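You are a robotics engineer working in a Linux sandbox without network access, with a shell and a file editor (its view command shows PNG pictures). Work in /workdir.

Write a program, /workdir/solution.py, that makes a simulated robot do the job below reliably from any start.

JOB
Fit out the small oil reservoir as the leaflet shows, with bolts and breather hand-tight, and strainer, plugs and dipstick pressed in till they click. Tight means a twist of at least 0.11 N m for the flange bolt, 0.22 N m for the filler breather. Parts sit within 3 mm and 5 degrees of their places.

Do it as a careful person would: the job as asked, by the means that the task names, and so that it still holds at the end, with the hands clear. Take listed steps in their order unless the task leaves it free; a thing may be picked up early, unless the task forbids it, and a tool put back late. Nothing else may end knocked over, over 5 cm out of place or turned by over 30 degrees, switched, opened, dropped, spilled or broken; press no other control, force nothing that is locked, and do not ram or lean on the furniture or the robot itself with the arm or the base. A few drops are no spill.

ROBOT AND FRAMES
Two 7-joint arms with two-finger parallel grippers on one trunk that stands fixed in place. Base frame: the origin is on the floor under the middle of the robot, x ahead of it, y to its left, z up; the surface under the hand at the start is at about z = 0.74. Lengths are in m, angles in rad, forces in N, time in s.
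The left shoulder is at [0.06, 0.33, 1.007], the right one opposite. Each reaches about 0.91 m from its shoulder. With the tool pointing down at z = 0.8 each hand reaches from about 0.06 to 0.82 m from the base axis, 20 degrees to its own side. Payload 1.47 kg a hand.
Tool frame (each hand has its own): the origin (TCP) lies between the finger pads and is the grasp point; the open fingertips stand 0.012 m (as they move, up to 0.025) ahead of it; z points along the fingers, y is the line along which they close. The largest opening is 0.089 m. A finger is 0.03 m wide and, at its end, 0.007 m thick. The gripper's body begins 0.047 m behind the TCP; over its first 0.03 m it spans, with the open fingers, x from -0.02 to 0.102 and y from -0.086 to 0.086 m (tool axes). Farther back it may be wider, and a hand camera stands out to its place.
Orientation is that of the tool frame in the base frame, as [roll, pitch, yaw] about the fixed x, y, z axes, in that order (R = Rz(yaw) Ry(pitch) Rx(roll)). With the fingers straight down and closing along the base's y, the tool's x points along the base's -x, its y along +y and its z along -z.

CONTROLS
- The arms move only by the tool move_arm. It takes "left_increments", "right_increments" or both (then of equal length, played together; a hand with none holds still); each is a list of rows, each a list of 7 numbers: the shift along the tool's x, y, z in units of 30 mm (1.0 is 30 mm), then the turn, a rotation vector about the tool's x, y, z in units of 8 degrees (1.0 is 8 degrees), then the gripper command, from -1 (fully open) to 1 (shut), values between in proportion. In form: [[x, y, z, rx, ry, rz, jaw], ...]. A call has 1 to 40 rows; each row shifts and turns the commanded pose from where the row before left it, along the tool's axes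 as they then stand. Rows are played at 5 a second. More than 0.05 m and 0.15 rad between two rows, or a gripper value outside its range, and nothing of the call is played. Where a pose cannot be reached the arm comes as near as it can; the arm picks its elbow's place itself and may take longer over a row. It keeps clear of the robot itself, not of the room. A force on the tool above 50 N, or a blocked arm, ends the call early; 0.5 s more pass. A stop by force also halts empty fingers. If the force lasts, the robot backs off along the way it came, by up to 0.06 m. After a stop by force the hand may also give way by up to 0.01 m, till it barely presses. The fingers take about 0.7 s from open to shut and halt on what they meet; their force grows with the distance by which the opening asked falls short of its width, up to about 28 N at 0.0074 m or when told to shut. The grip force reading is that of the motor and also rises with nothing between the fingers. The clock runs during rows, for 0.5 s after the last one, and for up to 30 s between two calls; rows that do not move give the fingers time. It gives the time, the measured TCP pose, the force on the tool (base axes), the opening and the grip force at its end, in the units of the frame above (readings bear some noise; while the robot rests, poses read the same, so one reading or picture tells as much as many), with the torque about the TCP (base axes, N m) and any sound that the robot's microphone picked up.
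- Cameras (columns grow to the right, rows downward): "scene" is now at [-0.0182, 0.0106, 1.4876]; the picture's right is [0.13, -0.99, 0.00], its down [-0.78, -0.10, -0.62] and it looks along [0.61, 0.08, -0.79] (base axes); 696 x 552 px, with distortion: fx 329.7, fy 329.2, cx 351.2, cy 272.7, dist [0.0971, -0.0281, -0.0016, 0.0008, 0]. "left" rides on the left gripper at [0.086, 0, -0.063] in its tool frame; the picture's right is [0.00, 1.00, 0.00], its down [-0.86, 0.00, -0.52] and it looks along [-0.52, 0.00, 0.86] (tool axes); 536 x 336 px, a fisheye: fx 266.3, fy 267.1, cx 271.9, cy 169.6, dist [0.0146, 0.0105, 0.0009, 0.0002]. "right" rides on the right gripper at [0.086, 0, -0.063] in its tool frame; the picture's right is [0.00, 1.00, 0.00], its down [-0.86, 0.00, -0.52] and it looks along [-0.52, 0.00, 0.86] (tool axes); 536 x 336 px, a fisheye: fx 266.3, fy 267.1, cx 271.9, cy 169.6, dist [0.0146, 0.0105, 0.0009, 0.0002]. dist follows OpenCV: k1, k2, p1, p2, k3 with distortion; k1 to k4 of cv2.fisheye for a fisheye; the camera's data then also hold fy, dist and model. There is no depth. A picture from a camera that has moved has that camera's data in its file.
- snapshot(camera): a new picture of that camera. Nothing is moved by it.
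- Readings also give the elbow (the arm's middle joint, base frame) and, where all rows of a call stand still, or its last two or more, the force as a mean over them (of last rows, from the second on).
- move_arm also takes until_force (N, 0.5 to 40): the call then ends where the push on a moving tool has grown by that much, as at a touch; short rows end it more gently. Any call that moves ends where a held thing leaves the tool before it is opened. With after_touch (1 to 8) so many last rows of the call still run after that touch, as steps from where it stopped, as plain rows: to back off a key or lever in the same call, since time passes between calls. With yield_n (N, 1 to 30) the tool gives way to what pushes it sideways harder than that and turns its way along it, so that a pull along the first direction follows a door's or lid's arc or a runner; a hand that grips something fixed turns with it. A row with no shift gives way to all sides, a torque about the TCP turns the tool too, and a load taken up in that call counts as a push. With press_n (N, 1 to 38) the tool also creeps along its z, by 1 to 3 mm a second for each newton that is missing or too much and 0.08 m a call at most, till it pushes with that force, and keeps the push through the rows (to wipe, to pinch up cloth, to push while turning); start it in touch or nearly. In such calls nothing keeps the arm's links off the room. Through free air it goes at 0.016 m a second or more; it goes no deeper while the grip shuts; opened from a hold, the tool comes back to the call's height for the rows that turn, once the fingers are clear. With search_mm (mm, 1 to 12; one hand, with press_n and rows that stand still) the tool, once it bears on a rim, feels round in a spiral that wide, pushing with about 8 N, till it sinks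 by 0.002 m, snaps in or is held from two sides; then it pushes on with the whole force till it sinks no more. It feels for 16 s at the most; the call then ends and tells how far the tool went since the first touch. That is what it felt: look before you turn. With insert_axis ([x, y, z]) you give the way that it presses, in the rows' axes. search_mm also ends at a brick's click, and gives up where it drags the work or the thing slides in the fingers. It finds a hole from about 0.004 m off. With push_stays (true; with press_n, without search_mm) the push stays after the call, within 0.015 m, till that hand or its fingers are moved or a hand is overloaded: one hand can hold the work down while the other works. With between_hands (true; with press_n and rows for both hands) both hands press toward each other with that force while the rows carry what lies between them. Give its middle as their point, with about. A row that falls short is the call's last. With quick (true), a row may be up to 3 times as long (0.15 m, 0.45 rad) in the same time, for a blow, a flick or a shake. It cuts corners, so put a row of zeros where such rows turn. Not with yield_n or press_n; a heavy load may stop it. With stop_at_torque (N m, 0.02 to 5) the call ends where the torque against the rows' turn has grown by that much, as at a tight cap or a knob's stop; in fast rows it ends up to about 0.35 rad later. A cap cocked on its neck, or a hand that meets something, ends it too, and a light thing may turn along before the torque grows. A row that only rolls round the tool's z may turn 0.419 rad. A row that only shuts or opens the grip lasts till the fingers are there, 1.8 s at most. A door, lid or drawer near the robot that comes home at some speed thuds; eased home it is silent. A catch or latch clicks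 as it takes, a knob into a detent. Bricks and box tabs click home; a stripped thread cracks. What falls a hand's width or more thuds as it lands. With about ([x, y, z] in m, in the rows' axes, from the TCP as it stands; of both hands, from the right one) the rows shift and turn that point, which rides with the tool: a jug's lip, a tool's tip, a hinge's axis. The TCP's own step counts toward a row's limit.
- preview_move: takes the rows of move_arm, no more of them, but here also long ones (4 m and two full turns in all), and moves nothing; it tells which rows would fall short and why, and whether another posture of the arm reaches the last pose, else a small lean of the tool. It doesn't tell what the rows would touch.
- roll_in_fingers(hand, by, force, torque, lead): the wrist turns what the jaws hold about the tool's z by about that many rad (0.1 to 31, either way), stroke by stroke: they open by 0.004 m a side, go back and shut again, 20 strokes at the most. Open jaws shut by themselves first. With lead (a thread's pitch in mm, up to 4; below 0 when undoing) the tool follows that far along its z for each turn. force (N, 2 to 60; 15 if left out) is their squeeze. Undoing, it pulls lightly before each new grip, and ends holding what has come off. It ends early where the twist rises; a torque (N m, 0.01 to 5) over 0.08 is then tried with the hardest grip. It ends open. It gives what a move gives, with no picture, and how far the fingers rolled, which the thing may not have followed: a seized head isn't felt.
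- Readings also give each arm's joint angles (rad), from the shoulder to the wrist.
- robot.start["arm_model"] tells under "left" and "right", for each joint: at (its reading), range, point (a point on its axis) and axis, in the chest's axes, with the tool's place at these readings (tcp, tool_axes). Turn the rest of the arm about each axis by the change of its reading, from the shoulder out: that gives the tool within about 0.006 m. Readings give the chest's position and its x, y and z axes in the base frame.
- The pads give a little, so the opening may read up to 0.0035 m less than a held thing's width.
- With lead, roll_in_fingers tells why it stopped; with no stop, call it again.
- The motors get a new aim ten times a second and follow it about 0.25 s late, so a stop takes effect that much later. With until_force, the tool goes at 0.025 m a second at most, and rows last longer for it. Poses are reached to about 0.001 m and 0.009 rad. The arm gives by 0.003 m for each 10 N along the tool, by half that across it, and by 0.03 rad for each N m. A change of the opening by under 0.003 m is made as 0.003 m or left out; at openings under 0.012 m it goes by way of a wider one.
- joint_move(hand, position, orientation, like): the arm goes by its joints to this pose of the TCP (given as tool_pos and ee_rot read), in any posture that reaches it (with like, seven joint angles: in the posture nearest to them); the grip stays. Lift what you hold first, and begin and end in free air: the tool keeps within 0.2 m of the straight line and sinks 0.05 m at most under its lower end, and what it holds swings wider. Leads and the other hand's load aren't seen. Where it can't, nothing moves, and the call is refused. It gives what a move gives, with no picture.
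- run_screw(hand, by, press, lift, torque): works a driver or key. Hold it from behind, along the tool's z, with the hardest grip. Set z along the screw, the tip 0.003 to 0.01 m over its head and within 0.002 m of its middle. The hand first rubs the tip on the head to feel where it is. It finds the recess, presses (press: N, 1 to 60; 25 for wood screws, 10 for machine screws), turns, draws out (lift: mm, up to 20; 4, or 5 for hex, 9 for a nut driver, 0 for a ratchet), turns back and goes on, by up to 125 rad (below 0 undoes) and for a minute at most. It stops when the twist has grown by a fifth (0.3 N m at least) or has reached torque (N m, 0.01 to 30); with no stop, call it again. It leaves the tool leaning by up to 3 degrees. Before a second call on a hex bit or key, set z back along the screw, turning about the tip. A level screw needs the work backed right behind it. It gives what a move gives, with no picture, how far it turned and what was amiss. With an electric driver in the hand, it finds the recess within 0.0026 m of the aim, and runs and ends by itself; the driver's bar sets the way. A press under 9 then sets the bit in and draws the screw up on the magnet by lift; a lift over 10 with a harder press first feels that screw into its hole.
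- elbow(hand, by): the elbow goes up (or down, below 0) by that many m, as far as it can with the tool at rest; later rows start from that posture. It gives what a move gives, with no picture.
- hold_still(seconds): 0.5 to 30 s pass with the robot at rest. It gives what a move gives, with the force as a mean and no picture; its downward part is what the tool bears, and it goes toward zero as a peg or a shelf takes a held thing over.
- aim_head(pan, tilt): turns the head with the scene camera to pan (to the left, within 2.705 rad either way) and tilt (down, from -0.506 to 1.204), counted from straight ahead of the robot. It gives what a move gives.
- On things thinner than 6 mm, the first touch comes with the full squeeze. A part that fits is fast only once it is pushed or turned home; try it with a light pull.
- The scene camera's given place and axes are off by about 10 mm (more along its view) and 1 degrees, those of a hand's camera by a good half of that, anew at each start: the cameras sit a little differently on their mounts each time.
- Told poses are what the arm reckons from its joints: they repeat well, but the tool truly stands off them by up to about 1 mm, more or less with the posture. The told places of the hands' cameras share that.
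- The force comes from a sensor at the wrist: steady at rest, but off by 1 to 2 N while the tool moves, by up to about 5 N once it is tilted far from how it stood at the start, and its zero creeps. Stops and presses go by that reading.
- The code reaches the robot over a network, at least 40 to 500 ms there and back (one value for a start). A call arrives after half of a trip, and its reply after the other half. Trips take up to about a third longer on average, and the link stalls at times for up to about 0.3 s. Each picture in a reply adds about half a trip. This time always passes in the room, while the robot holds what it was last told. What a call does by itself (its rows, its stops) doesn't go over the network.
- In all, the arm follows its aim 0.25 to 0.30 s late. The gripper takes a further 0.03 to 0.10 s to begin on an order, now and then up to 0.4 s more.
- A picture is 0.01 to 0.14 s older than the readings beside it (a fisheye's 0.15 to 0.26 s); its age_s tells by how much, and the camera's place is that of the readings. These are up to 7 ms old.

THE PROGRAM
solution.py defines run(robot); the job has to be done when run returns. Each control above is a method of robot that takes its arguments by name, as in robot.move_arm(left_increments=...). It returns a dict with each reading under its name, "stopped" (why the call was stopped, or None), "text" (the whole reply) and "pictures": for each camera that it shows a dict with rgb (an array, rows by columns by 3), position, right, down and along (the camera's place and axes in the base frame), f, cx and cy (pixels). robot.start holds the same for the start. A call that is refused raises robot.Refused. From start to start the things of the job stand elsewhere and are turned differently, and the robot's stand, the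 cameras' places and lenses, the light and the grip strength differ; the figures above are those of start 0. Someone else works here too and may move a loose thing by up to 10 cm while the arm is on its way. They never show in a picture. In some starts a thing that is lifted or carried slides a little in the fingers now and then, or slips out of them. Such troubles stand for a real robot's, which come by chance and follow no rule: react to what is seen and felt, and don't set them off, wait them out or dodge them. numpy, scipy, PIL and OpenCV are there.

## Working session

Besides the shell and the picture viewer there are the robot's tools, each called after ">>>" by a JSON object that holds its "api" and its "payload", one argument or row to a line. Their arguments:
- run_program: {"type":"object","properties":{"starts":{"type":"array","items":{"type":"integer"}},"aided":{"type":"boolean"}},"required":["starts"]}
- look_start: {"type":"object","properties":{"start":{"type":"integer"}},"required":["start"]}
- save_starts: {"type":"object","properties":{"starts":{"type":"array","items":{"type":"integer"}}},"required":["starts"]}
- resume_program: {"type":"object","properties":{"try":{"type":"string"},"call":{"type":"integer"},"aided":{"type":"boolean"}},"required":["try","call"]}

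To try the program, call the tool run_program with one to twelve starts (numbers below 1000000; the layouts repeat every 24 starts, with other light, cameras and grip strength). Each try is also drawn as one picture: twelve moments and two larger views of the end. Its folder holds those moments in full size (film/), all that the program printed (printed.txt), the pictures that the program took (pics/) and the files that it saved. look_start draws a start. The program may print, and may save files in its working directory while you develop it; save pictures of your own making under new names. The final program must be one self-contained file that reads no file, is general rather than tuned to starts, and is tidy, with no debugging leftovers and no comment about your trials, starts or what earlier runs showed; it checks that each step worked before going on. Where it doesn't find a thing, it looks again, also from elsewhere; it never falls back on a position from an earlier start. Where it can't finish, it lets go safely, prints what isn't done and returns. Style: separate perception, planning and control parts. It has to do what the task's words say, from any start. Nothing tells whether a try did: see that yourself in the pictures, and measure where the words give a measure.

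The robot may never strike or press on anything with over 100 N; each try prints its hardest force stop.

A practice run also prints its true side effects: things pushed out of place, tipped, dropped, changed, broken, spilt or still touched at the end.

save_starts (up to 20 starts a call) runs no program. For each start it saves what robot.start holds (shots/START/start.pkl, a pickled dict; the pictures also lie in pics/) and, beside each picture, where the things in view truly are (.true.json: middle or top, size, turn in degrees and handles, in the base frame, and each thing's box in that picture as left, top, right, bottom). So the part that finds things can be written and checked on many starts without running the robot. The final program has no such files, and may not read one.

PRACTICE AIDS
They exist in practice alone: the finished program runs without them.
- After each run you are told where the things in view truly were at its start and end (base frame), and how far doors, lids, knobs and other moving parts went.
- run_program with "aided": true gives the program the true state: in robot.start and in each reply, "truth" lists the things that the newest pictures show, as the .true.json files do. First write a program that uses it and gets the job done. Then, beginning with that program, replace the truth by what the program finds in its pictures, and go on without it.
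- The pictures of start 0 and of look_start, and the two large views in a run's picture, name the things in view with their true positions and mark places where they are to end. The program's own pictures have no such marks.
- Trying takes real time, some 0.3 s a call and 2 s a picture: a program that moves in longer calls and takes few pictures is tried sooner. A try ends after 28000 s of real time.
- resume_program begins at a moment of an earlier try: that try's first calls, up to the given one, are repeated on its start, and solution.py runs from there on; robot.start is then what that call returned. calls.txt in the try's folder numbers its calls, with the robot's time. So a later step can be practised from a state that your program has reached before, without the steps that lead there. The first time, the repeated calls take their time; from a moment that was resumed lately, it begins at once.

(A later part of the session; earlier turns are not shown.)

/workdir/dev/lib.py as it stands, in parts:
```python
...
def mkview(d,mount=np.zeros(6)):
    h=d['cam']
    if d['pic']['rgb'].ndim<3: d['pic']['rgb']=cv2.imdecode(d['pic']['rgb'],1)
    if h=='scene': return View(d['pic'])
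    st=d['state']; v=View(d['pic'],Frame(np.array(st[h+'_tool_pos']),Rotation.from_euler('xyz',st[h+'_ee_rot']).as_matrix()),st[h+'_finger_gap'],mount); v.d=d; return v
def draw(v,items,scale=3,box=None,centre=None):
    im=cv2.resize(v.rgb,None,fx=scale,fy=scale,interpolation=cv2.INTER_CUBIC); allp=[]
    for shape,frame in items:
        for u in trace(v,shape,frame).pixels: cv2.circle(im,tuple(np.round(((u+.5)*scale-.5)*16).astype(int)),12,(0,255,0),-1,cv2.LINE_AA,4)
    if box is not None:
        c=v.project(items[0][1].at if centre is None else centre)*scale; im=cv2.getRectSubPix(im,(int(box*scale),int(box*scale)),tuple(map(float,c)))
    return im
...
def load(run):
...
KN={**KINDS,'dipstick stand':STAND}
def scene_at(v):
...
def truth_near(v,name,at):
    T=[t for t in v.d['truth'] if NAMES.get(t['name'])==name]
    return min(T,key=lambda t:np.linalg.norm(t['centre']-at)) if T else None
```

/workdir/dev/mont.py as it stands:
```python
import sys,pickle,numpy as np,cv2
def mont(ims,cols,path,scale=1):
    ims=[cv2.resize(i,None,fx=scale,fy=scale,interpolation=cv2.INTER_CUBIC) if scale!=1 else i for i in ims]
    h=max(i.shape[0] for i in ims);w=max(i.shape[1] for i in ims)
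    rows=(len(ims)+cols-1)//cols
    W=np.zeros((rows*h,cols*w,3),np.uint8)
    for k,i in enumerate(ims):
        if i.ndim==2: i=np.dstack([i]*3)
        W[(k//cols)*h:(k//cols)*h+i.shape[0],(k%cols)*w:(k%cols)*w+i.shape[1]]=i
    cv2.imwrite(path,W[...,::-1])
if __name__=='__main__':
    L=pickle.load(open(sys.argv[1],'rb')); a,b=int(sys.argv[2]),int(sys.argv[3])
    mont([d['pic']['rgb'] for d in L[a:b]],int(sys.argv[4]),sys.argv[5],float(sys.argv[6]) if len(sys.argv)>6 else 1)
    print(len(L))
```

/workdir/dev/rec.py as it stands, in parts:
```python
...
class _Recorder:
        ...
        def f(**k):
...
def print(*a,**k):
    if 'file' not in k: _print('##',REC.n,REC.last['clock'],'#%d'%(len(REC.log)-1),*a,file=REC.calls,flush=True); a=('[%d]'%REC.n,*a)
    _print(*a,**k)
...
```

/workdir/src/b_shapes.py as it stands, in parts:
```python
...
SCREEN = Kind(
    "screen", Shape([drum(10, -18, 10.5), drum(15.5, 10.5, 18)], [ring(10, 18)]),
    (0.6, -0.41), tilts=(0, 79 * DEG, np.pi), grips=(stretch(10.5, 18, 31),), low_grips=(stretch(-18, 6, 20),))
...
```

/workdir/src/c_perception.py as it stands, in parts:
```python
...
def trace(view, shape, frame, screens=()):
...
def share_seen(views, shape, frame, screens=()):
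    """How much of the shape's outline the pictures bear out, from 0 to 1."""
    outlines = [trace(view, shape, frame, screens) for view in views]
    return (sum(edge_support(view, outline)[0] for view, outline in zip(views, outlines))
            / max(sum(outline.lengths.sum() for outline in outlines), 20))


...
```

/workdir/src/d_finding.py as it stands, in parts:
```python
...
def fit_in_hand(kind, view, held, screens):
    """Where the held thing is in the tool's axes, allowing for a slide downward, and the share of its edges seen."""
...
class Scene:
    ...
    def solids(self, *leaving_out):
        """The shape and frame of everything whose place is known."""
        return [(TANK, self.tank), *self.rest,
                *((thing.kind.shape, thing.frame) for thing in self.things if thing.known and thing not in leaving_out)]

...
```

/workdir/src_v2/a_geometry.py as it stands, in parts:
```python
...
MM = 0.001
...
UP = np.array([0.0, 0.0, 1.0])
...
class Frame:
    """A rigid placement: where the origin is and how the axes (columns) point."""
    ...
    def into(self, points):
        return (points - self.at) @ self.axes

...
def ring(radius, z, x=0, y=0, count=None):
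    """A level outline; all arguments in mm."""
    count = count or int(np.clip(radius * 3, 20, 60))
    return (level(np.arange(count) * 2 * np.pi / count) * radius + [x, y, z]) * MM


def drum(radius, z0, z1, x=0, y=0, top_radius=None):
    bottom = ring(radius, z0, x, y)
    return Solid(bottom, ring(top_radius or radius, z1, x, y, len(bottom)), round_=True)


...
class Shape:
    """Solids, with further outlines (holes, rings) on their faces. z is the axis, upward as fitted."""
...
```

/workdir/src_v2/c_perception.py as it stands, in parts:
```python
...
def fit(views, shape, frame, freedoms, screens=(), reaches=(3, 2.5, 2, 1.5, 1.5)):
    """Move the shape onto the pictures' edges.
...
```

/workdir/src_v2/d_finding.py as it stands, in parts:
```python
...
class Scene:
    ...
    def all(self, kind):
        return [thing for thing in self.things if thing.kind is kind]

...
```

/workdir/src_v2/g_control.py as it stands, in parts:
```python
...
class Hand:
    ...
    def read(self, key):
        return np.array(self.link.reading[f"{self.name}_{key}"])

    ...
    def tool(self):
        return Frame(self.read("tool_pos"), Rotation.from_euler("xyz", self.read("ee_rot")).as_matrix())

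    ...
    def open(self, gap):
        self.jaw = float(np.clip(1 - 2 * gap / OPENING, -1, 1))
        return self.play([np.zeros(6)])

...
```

```bash
cd /workdir && python3 - <<'EOF'
import glob,re
for run in sorted(glob.glob('runs/021_*')):
    L=[l.split(None,4)[4].strip() for l in open(run+'/trace.txt') if l.startswith('##') and len(l.split())>4]
    out=[];part='';last=None
    for l in L+['plan x']:
        if l.startswith('plan'):
            if last: out[-1]+=' turn %.1f tw %s'%last; last=None
            part=l.split()[1]; out.append(part[:4])
        elif l.startswith('touch'): out[-1]+=' t'+l.split(',')[-1].strip(' ]')
        elif l.startswith('felt'): out[-1]+=' f'+l.split(',')[-1].strip(' ]')
        elif l.startswith('put'): out[-1]+=' p'+l.split(',')[-1].strip(' ]')
        elif l.startswith('stroke '): last=(float(l.split()[1]),l.split()[2].strip('[]'))
    print(run[-3:],' | '.join(out[:-1]))
EOF
```

```text
120 stra t2.6 p1.2 | gask t2.9 p2.9 | cove t1.1 p1.1 | bolt t7.1 p7.1 turn 19.0 tw 0.18 | bolt t5.0 p5.0 turn 18.7 tw 0.18
121 stra t8.3 f0.1 p-2.0 | gask t2.7 p2.7 | cove t0.13 p0.13 | bolt t6.7 p6.7 turn 19.2 tw 0.2 | bolt t5.2 p5.2 turn 18.9 tw 0.17 | bolt t6.1 p6.1 turn 19.3 tw 0.17
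122 stra t0.37 p-0.9 | gask t3.3 p3.3 | cove t0.31 p0.31 | bolt | bolt t4.3 p4.3 turn 19.1 tw 0.24 | bolt t13.0 f5.8 p5.8 turn 18.8 tw 0.17 | bolt t4.6 p4.6 turn 19.0 tw 0.18
123 stra t2.1 p0.83 | gask t2.6 p2.6 | cove t1.1 p1.1 | bolt t5.6 p5.6 turn 19.0 tw 0.21 | bolt t5.0 p5.0 turn 18.7 tw 0.18 | bolt t15.8 f7.6 p7.6 turn 18.8 tw 0.19 | bolt t4.1 p4.1 turn 18.9 tw 0.19 | scre t-0.19 p-0.19 | brea | brea t4.7 p4.7 turn 12.6 tw 0.38 | red t8.3 p-1.7 | blue t8.8 p-2.2 | dips t1.1 p-0.4
124 stra t0.71 p-0.7 | gask t3.9 p3.9 | cove t0.7 p0.7 | bolt t5.5 p5.5 turn 20.3 tw 0.24 | bolt t6.6 p6.6 turn 19.0 tw 0.18 | bolt t4.4 p4.4 turn 19.1 tw 0.21 | bolt t5.5 p5.5 turn 18.9 tw 0.17 | scre t1.3 p1.3 | brea t4.3 p4.3 turn 13.3 tw 0.34 | red t7.8 p-1.1 | blue t8.1 p0.1 | dips t10.8 f0.66 p-1.2
125 stra t2.1 p0.76 | gask t8.1 f3.2 p3.2 | cove t0.96 p0.96 | bolt | bolt t5.4 p5.4 turn 21.2 tw 0.17 | bolt t5.4 p5.4 turn 18.8 tw 0.18
126 stra t1.7 p0.01 | gask t3.5 p3.5 | cove t0.67 p0.67 | bolt t12.2 f5.4 p5.4 turn 19.0 tw 0.17 | bolt t5.6 p5.6 turn 19.9 tw 0.21 | bolt t5.2 p5.2 turn 18.9 tw 0.17 | bolt
127 stra t2.5 p1.1 | gask t3.5 p3.5 | cove t1.0 p1.0 | bolt | bolt t4.9 p4.9 turn 18.7 tw 0.17 | bolt t7.3 p7.3 turn 19.0 tw 0.19 | bolt t5.0 p5.0 turn 18.8 tw 0.17
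128 
129 stra t1.2 p0.03 | gask t2.6 p2.6 | cove t10.3 f6.3
130 stra t1.3 p-1.4 | gask t3.6 p3.6 | cove t0.62 p0.62 | bolt t5.5 p5.5 turn 22.0 tw 0.19 | bolt t11.9 f5.7 p5.7 turn 18.8 tw 0.19 | bolt t5.6 p5.6 turn 18.9 tw 0.18 | bolt t15.7
131 stra t2.9 p0.91 | gask t4.0 p4.0 | cove t0.75 p0.75 | bolt t4.6 p4.6 turn 18.8 tw 0.25 | bolt t13.4 f6.7 p6.7 turn 18.7 tw 0.18 | bolt t8.5 f7.6 p7.6 turn 18.7 tw 0.26 | bolt | bolt t5.3 p5.3 turn 18.7 tw 0.17 | scre t1.6 p1.6 | brea t6.6 p6.6 turn 12.7 tw 0.56 | red t10.8 p1.9 | blue t9.5 p-0.9 | dips t8.0 f1.1 p-0.1
```

```bash
cd /workdir && cat > dev/t31.py <<'EOF'
exec(open('dev/lib.py').read())
R={}
for run in sorted(glob.glob(sys.argv[1])):
    L=pickle.load(open(run+'/log.pkl','rb'))
    for i,d in enumerate(L):
        if 'held' not in d or d['tag']=='gripped': continue
        v=mkview(d,d['mount']); v.d=d; v.bench_tint=d['bench_tint']
        n,at,ax=d['held']; k=KN[n]; held=Frame(at,ax); sc=scene_at(v)
        t=truth_near(v,n,v.tool.at)
        if t is None: continue
        est,e=fit_in_hand(k,v,held,sc.solids()); tr=v.tool.into(np.array(t['centre']))
        R.setdefault(n,[]).append((run[-3:],i,round(float(e),2),np.round((est.at-tr)*1e3,1).tolist(),np.round((at-tr)*1e3,1).tolist()))
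for n,r in R.items():
    E=np.array([x[3] for x in r]); P=np.array([x[4] for x in r])
    print(n,len(r),'scores',sorted(x[2] for x in r)[:5],'rms est',np.sqrt((E**2).mean(0)).round(1),'prior',np.sqrt((P**2).mean(0)).round(1),'mean',E.mean(0).round(1))
    for x in r:
        if np.abs(x[3]).max()>1.8: print('    ',x)
EOF
python3 dev/t31.py 'runs/021_*'
```

```text
strainer 22 scores [0.49, 0.5, 0.51, 0.51, 0.51] rms est [0.7 0.6 0.8] prior [0.7 0.6 0.7] mean [-0.3 -0.1  0.5]
gasket 11 scores [0.63, 0.64, 0.65, 0.66, 0.68] rms est [0.8 0.7 1. ] prior [0.8 0.8 1.2] mean [-0.3  0.2  0.4]
     ('124', 28, 0.65, [-1.1, 0.3, 2.9], [-1.4, 0.2, 2.5])
cover 11 scores [0.39, 0.49, 0.49, 0.51, 0.52] rms est [0.7 0.3 1.1] prior [1.  0.4 2.3] mean [ 0.   0.1 -0.8]
bolt 33 scores [0.28, 0.31, 0.36, 0.36, 0.38] rms est [1.3 0.8 1.3] prior [1.  0.7 1.2] mean [ 0.1 -0.2  0.4]
     ('121', 46, 0.44, [1.4, -0.7, -2.0], [1.6, -0.8, -1.2])
     ('121', 74, 0.43, [3.9, 1.4, -1.0], [-1.6, 1.3, -1.1])
     ('121', 76, 0.28, [4.5, 2.0, -3.2], [4.2, 2.2, -0.8])
     ('123', 56, 0.68, [-1.8, -0.3, 2.0], [-1.3, 0.0, 0.6])
     ('124', 50, 0.36, [0.4, -0.1, 3.3], [0.3, -0.5, 2.2])
     ('124', 56, 0.43, [-1.9, 0.4, 1.2], [-1.5, 0.3, 0.2])
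     ('131', 60, 0.58, [-0.8, 0.2, 1.9], [-0.0, -0.0, 1.0])
screen 3 scores [0.65, 0.7, 0.71] rms est [1.  0.7 2.4] prior [0.4 0.6 0.5] mean [-1.  -0.5  2.3]
     ('124', 62, 0.65, [-0.9, -0.3, 2.8], [0.2, -0.4, 0.5])
     ('131', 66, 0.71, [-1.0, 0.0, 2.8], [-0.5, 0.5, 0.2])
breather 3 scores [0.38, 0.41, 0.45] rms est [0.5 0.7 0.5] prior [1.  0.4 1. ] mean [-0.3 -0.   0.3]
red plug 4 scores [0.53, 0.53, 0.55, 0.57] rms est [0.3 0.3 1.1] prior [0.6 0.3 1.3] mean [-0.2  0.1  0.9]
     ('131', 77, 0.53, [0.2, 0.1, 1.9], [0.4, -0.2, 1.4])
blue plug 3 scores [0.52, 0.59, 0.61] rms est [0.7 0.7 1.7] prior [0.7 0.6 1.3] mean [-0.4 -0.2  1.5]
     ('123', 82, 0.59, [-1.1, -1.1, 2.1], [-1.0, -0.9, 1.2])
     ('131', 84, 0.61, [-0.3, 0.1, 2.1], [-0.0, 0.1, 1.2])
dipstick 3 scores [0.6, 0.65, 0.65] rms est [0.9 0.3 1.4] prior [0.8 0.3 0.9] mean [-0.9 -0.2  1.2]
     ('131', 89, 0.65, [-0.7, -0.1, 2.0], [-0.5, -0.1, 1.3])
```

```bash
cd /workdir && cat > dev/t32.py <<'EOF'
exec(open('dev/lib.py').read())
ims=[]
for run in sorted(glob.glob(sys.argv[1])):
    L=pickle.load(open(run+'/log.pkl','rb'))
    for i,d in enumerate(L):
        if 'held' not in d or d['tag']=='gripped': continue
        v=mkview(d,d['mount']); v.d=d; v.bench_tint=d['bench_tint']
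        n,at,ax=d['held']; k=KN[n]; held=Frame(at,ax); sc=scene_at(v)
        t=truth_near(v,n,v.tool.at)
        if t is None: continue
        est,e=fit_in_hand(k,v,held,sc.solids()); tr=v.tool.into(np.array(t['centre']))
        if np.linalg.norm(est.at-at)>.0019 or np.linalg.norm(tr-at)>.0025:
            across=v.tool.axes[:,1]; along=np.cross(across,UP); still=np.zeros(3); f=v.tool@held
            f0=fit([v],k.shape,f,np.array([[*along*.7*MM,*still],[*across*.5*MM,*still],[*UP*.7*MM,*still],[*still,*across*.01],[*still,*f.axis*.06]]),sc.solids())
            print(run[-3:],i,n,'moved',np.round((est.at-at)*1e3,1),'true',np.round((tr-at)*1e3,1),'score %.2f stay %.2f'%(e,share_seen([v],k.shape,f0,sc.solids())))
            if n in('bolt','screen'): ims.append(np.hstack([draw(v,[(k.shape,v.tool@x)],scale=3,box=100,centre=f.at) for x in(held,est)]))
while len(ims)%3: ims.append(ims[0]*0)
cv2.imwrite('tmp/a.png',np.vstack([np.hstack(ims[i:i+3]) for i in range(0,len(ims),3)])[...,::-1])
EOF
python3 dev/t32.py 'runs/021_*'
```

```text
121 74 bolt moved [5.5 0.1 0.1] true [ 1.6 -1.3  1.1] score 0.43 stay 0.34
121 76 bolt moved [ 0.3 -0.2 -2.4] true [-4.2 -2.2  0.8] score 0.28 stay 0.29
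122 50 bolt moved [0.2 0.6 2.4] true [ 0.1 -1.3  2. ] score 0.42 stay 0.32
123 50 bolt moved [-0.1 -0.3  3.6] true [0.4 0.9 3.5] score 0.48 stay 0.38
124 28 gasket moved [0.3 0.1 0.5] true [ 1.4 -0.2 -2.5] score 0.65 stay 0.69
124 62 screen moved [-1.1  0.1  2.3] true [-0.2  0.4 -0.5] score 0.65 stay 0.61
126 28 gasket moved [-0.4 -0.3  2.7] true [ 1.1 -0.2  2.1] score 0.64 stay 0.58
129 28 gasket moved [-0.   0.3  2. ] true [0.3 0.5 1.4] score 0.66 stay 0.65
129 33 cover moved [1.  0.5 6.6] true [0.7 0.  6.8] score 0.39 stay 0.26
130 44 bolt moved [ 0.2 -0.2  2.1] true [0.7 0.  1.5] score 0.38 stay 0.25
130 56 bolt moved [-0.5  0.3  3.8] true [-0.5  0.4  2.7] score 0.44 stay 0.37
131 44 bolt moved [ 0.1 -0.4  2.9] true [ 0.2 -0.3  1.1] score 0.43 stay 0.38
131 66 screen moved [-0.5 -0.4  2.6] true [ 0.5 -0.5 -0.2] score 0.71 stay 0.69
131 79 red plug moved [-1.   0.5  2.5] true [-1.   0.2  2.1] score 0.57 stay 0.55
```

View /workdir/tmp/a.png

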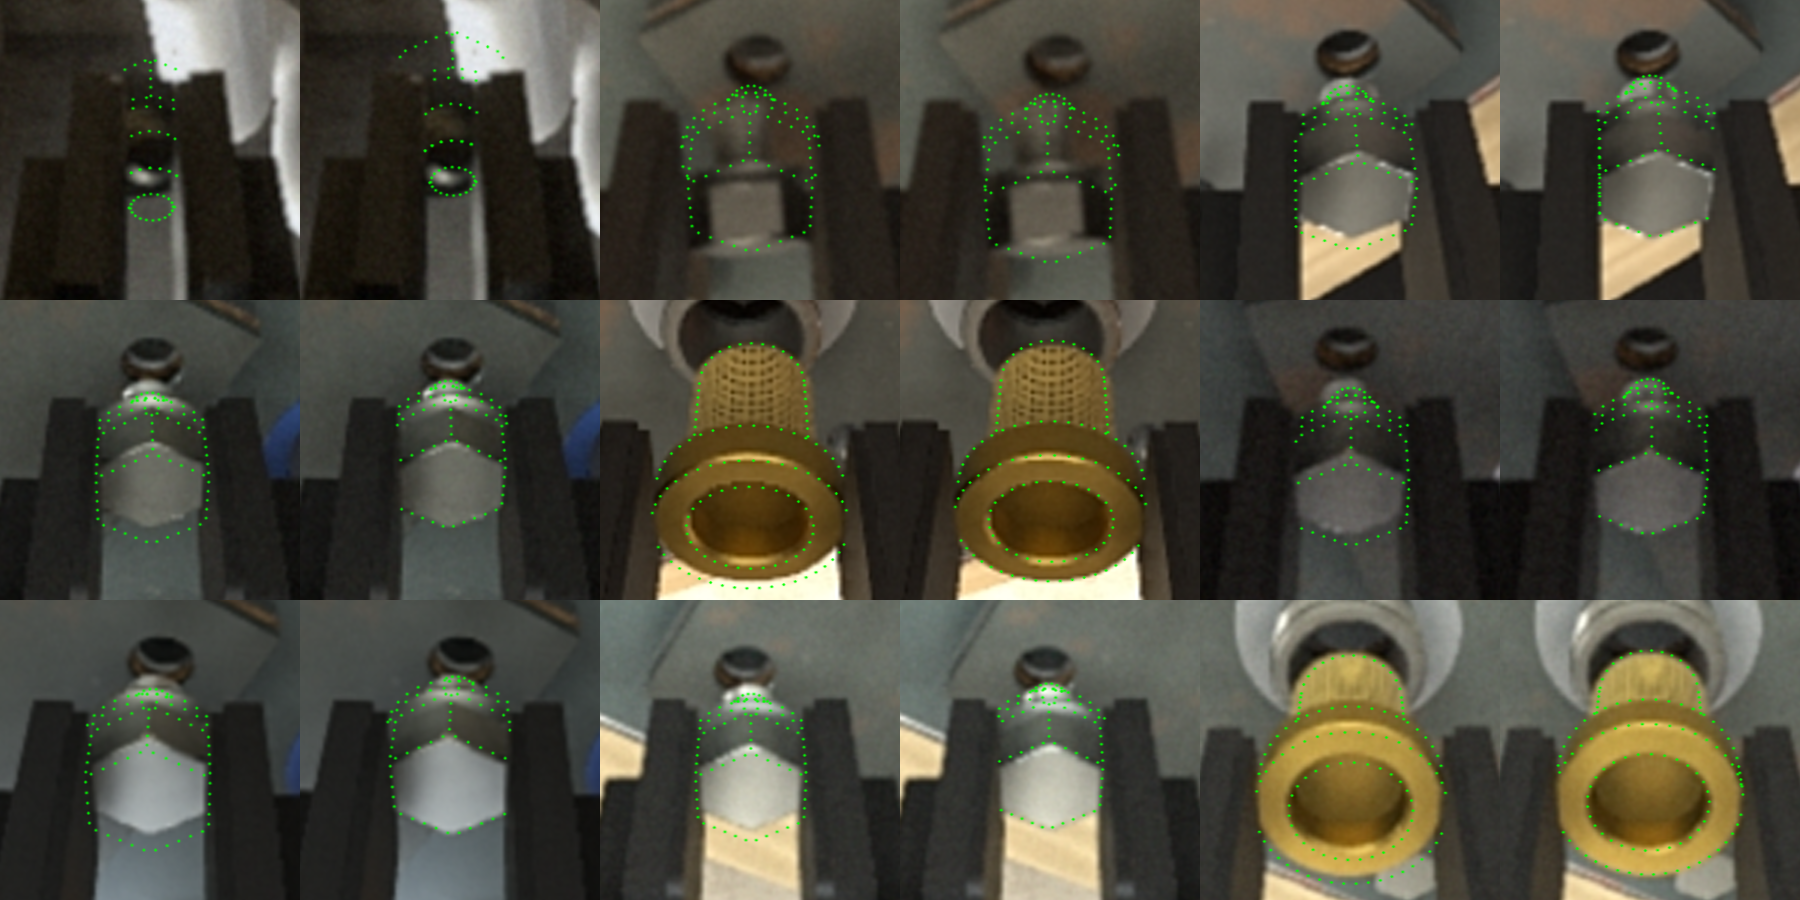

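```bash
cd /workdir && cat > dev/t33.py <<'EOF'
exec(open('dev/lib.py').read())
S=[]
for run in ['runs/021_start123','runs/021_start124','runs/021_start131']:
    L=pickle.load(open(run+'/log.pkl','rb'))
    for i,d in enumerate(L):
        if not d.get('things'): continue
        v=None
        for t in d['truth']:
            if t['name']=='filler screen' and np.linalg.norm(np.array(d['pic']['position'])-t['centre'])<.2 and (t['centre'][2]<.77 or 'held' in d):
                v=mkview(d,d['mount']); v.d=d; sc=scene_at(v); S.append((v,Frame(np.array(t['centre'],float)),sc.solids(sc.all(SCREEN)[0])))
print(len(S))
def score(p):
    sh=Shape([drum(p[0],-18,p[1]),drum(p[2],p[1],p[3])],[ring(p[4],p[3])]); tot=0; off=[]
    for v,f,scr in S:
        g=fit([v],sh,f,np.diag([.6*MM]*3+[.005,.005,0]),scr); tot+=share_seen([v],sh,g,scr); off.append(g.at-f.at)
    return tot/len(S),np.mean(off,0)*1e3
p=np.array([10,10.5,15.5,18,10.]); best=score(p); print(best)
for step in(1,.5,.3):
  for k in range(5):
    for sg in(1,-1):
        while True:
            q=p.copy(); q[k]+=sg*step; s=score(q)
            if s[0]>best[0]+.001: p,best=q,s
            else: break
  print(p,best)
EOF
python3 dev/t33.py; grep -h "PART screen" runs/021_start124/trace.txt | head -2 | grep -o " g [0-9.]*"
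```

```text
44
(np.float64(0.39539225205302064), array([-0.0711,  0.0752, -0.3663]))
[10.  11.5 15.5 17.  10. ] (np.float64(0.4104933237676489), array([-0.0785,  0.1433, -0.2002]))
[10.  10.  15.5 17.  10. ] (np.float64(0.4200041261310719), array([-0.1173,  0.1605, -0.2215]))
[10.3 10.  15.2 17.  10. ] (np.float64(0.4243542307164043), array([-0.1007,  0.175 , -0.0546]))
 g 0.0508
 g 0.0508
```

```bash
cd /workdir; ls; ls src dev; wc -l src/*; cat dev/build.sh; cat dev/ed.py; cat dev/rec.py
```

```text
alltruth.txt
dev
pics
runs
shots
solution.py
src
src_v1
src_v2
start0
tmp
dev:
base.py
build.sh
e1.py
e2.py
e3.py
e4.py
e5.py
e6.py
e7.py
ed.py
j_body.py
j_collect.py
j_hand.py
j_settle.py
lib.py
lint.py
m1.py
m2.py
m3.py
m4.py
m5.py
m6.py
m7.py
met.py
mont.py
rec.py
slides.py
t1.py
t10.py
t11.py
t12.py
t13.py
t14.py
t15.py
t16.py
t17.py
t18.py
t19.py
t2.py
t20.py
t21.py
t22.py
t23.py
t24.py
t25.py
t26.py
t27.py
t28.py
t29.py
t3.py
t30.py
t31.py
t32.py
t33.py
t4.py
t5.py
t6.py
t7.py
t8.py
t9.py

src:
a_geometry.py
b_shapes.py
c_perception.py
d_finding.py
e_planning.py
f_grasping.py
g_control.py
h_job.py
   234 src/a_geometry.py
   222 src/b_shapes.py
   236 src/c_perception.py
   277 src/d_finding.py
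   183 src/e_planning.py
   366 src/f_grasping.py
   179 src/g_control.py
   389 src/h_job.py
  2086 total
#!/bin/bash
# build.sh [extra file] ; "final" leaves the recorder and the notes out
cd /workdir
if [ "$1" = final ]; then cat src/*.py | grep -v '^ *note(' > solution.py
elif [ -n "$1" ]; then cat src/*.py $1 dev/rec.py > solution.py
else cat src/*.py dev/rec.py > solution.py; fi
python3 -c "import ast;ast.parse(open('/workdir/solution.py').read())"; wc -l solution.py
def sub(p,a,b):
    s=open(p).read(); assert s.count(a)==1,(p,a,s.count(a)); open(p,'w').write(s.replace(a,b))
def cut(p,a,z,b):
    s=open(p).read(); assert s.count(a)==1,(p,a,s.count(a)); i=s.index(a); j=s.index(z,i+1) if z else len(s); open(p,'w').write(s[:i]+b+s[j:])
A,B,C,D,E_,F,G,H=['/workdir/src/'+n+'.py' for n in 'a_geometry b_shapes c_perception d_finding e_planning f_grasping g_control h_job'.split()]
R='/workdir/dev/rec.py'


# ---------------------------------------------------------------- development recorder
import pickle as _pickle, time as _time
CAP=2000
class _Enough(BaseException): pass
class _Recorder:
    def __init__(s,robot):
        s._r=robot; s.start=robot.start; s.Refused=robot.Refused; s.log=[]; s.last=robot.start; s.n=0; s.calls=open('trace.txt','w'); s.tag=''; s.truth=[]
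    def held(s,r,h):
        if not r.get('truth') or r[h+'_finger_gap']>.06: return ''
        F=Frame(np.array(r[h+'_tool_pos']),Rotation.from_euler('xyz',r[h+'_ee_rot']).as_matrix())
        T=[t for t in r['truth'] if _NAMES.get(t['name'])==s.part]
        if not T: return ''
        t=min(T,key=lambda t:np.linalg.norm(t['centre']-F.at))
        return 'PART %s %s %s tilt %s'%(s.part,t['centre'],np.round(F.into(np.array(t['centre']))*1e3,1).tolist(),t.get('tilt'))
    part=''
    def __getattr__(s,name):
        def f(**k):
            s.n+=1
            try: r=getattr(s._r,name)(**k)
            except s.Refused as e:
                print(s.n,name,'REFUSED',e,file=s.calls,flush=True); raise
            if name=='snapshot':
                c=k['camera']; s.log.append(dict(pic={**r['pictures'][c],'rgb':cv2.imencode('.png',r['pictures'][c]['rgb'])[1]},cam=c,tag=s.tag,truth=r.get('truth'),state={a:b for a,b in s.last.items() if a not in('pictures','truth','arm_model','text')},n=s.n))
                print(s.n,'snapshot',c,'#%d'%(len(s.log)-1),s.tag,file=s.calls,flush=True)
            else:
                s.last=r
                if r['clock']>CAP: raise _Enough()
                h=k.get('hand') or ('left' if 'left_increments' in k else 'right')
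                o={a:(round(b,3) if isinstance(b,float) else b) for a,b in k.items() if 'increments' not in a and a not in('hand','like','position','orientation','insert_axis')}
                x={a:str(b)[:70 if a=='stopped' else 160] for a,b in r.items() if b is not None and not a.startswith(('stopped in','left_','right_','chest','head','pictures','truth','text','clock','stops so')) and 'joints allow' not in a}
                print(s.n,r['clock'],name[:5],h[0],len(k.get(h+'_increments',[])),o or '',r[h+'_tool_pos'],r[h+'_ee_rot'],'F',r[h+'_wrist_force'],'T',r[h+'_torque'],'g',r[h+'_finger_gap'],'q',np.round(r[h+'_joint angles'],1).tolist(),x or '',s.held(r,h),file=s.calls,flush=True)
            return r
        return f
_NAMES={'suction strainer':'strainer','cork gasket':'gasket','cover plate':'cover','flange bolt':'bolt','filler screen':'screen','filler breather':'breather','blue port plug':'blue plug','red port plug':'red plug','dipstick':'dipstick','dipstick stand':'dipstick stand','bolt holder':'holder'}
def note(*a,truth=None):
    out=[x if isinstance(x,(str,bool)) else np.round(np.array(x,float),3 if np.ndim(x)==0 else 2 if np.abs(x).max()<1 else 1).tolist() for x in a]
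    if truth and REC.log and REC.log[-1]['truth']:
        T=[t for t in REC.log[-1]['truth'] if _NAMES.get(t['name'])==truth[0].name]
        if T:
            t=min(T,key=lambda t:np.linalg.norm(t['centre']-truth[1].at)); out+=['err',np.round((truth[1].at-t['centre'])*1e3,1).tolist(),'tilt %.0f/%d'%(truth[1].tilt/DEG,t['tilt'])]
    print('##',REC.n,REC.last['clock'],'#%d'%(len(REC.log)-1),*out,file=REC.calls,flush=True)
_print=print
def print(*a,**k):
    if 'file' not in k: _print('##',REC.n,REC.last['clock'],'#%d'%(len(REC.log)-1),*a,file=REC.calls,flush=True); a=('[%d]'%REC.n,*a)
    _print(*a,**k)
_Fitter=Fitter
class Fitter(_Fitter):
    def __init__(s,r): global FIT; FIT=s; super().__init__(r)
    def pick(s,hand,thing,move,views):
        REC.part=thing.kind.name; super().pick(hand,thing,move,views); g=hand.grasp; REC.tag='gripped'; hand.look(); REC.log[-1]['held']=(g.kind.name,g.held.at,g.held.axes); REC.tag=''
        note('gripped',g.held.at*1e3,g.lean/DEG)
    def check_grasp(s,hand):
        g=hand.grasp
        try: return super().check_grasp(hand)
        finally: REC.log[-1]['held']=(g.kind.name,g.held.at,g.held.axes)
_look=Hand.look
def _look2(s):
    v=_look(s); REC.log[-1].update(mount=s.mount,bench_tint=s.bench_tint,tank=s.tank and (s.tank.at,s.tank.yaw),things=[(t.kind.name,t.frame.at,t.frame.axes,t.known) for t in FIT.scene.things if t.frame is not None]); return v
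Hand.look=_look2
_run=run
def run(robot):
    global REC
    REC=_Recorder(robot); t=_time.process_time()
    try: _run(REC)
    except _Enough: print('CUT OFF')
    finally:
        _pickle.dump(REC.log,open('log.pkl','wb')); print('cpu',round(_time.process_time()-t),'pictures',len(REC.log))
```

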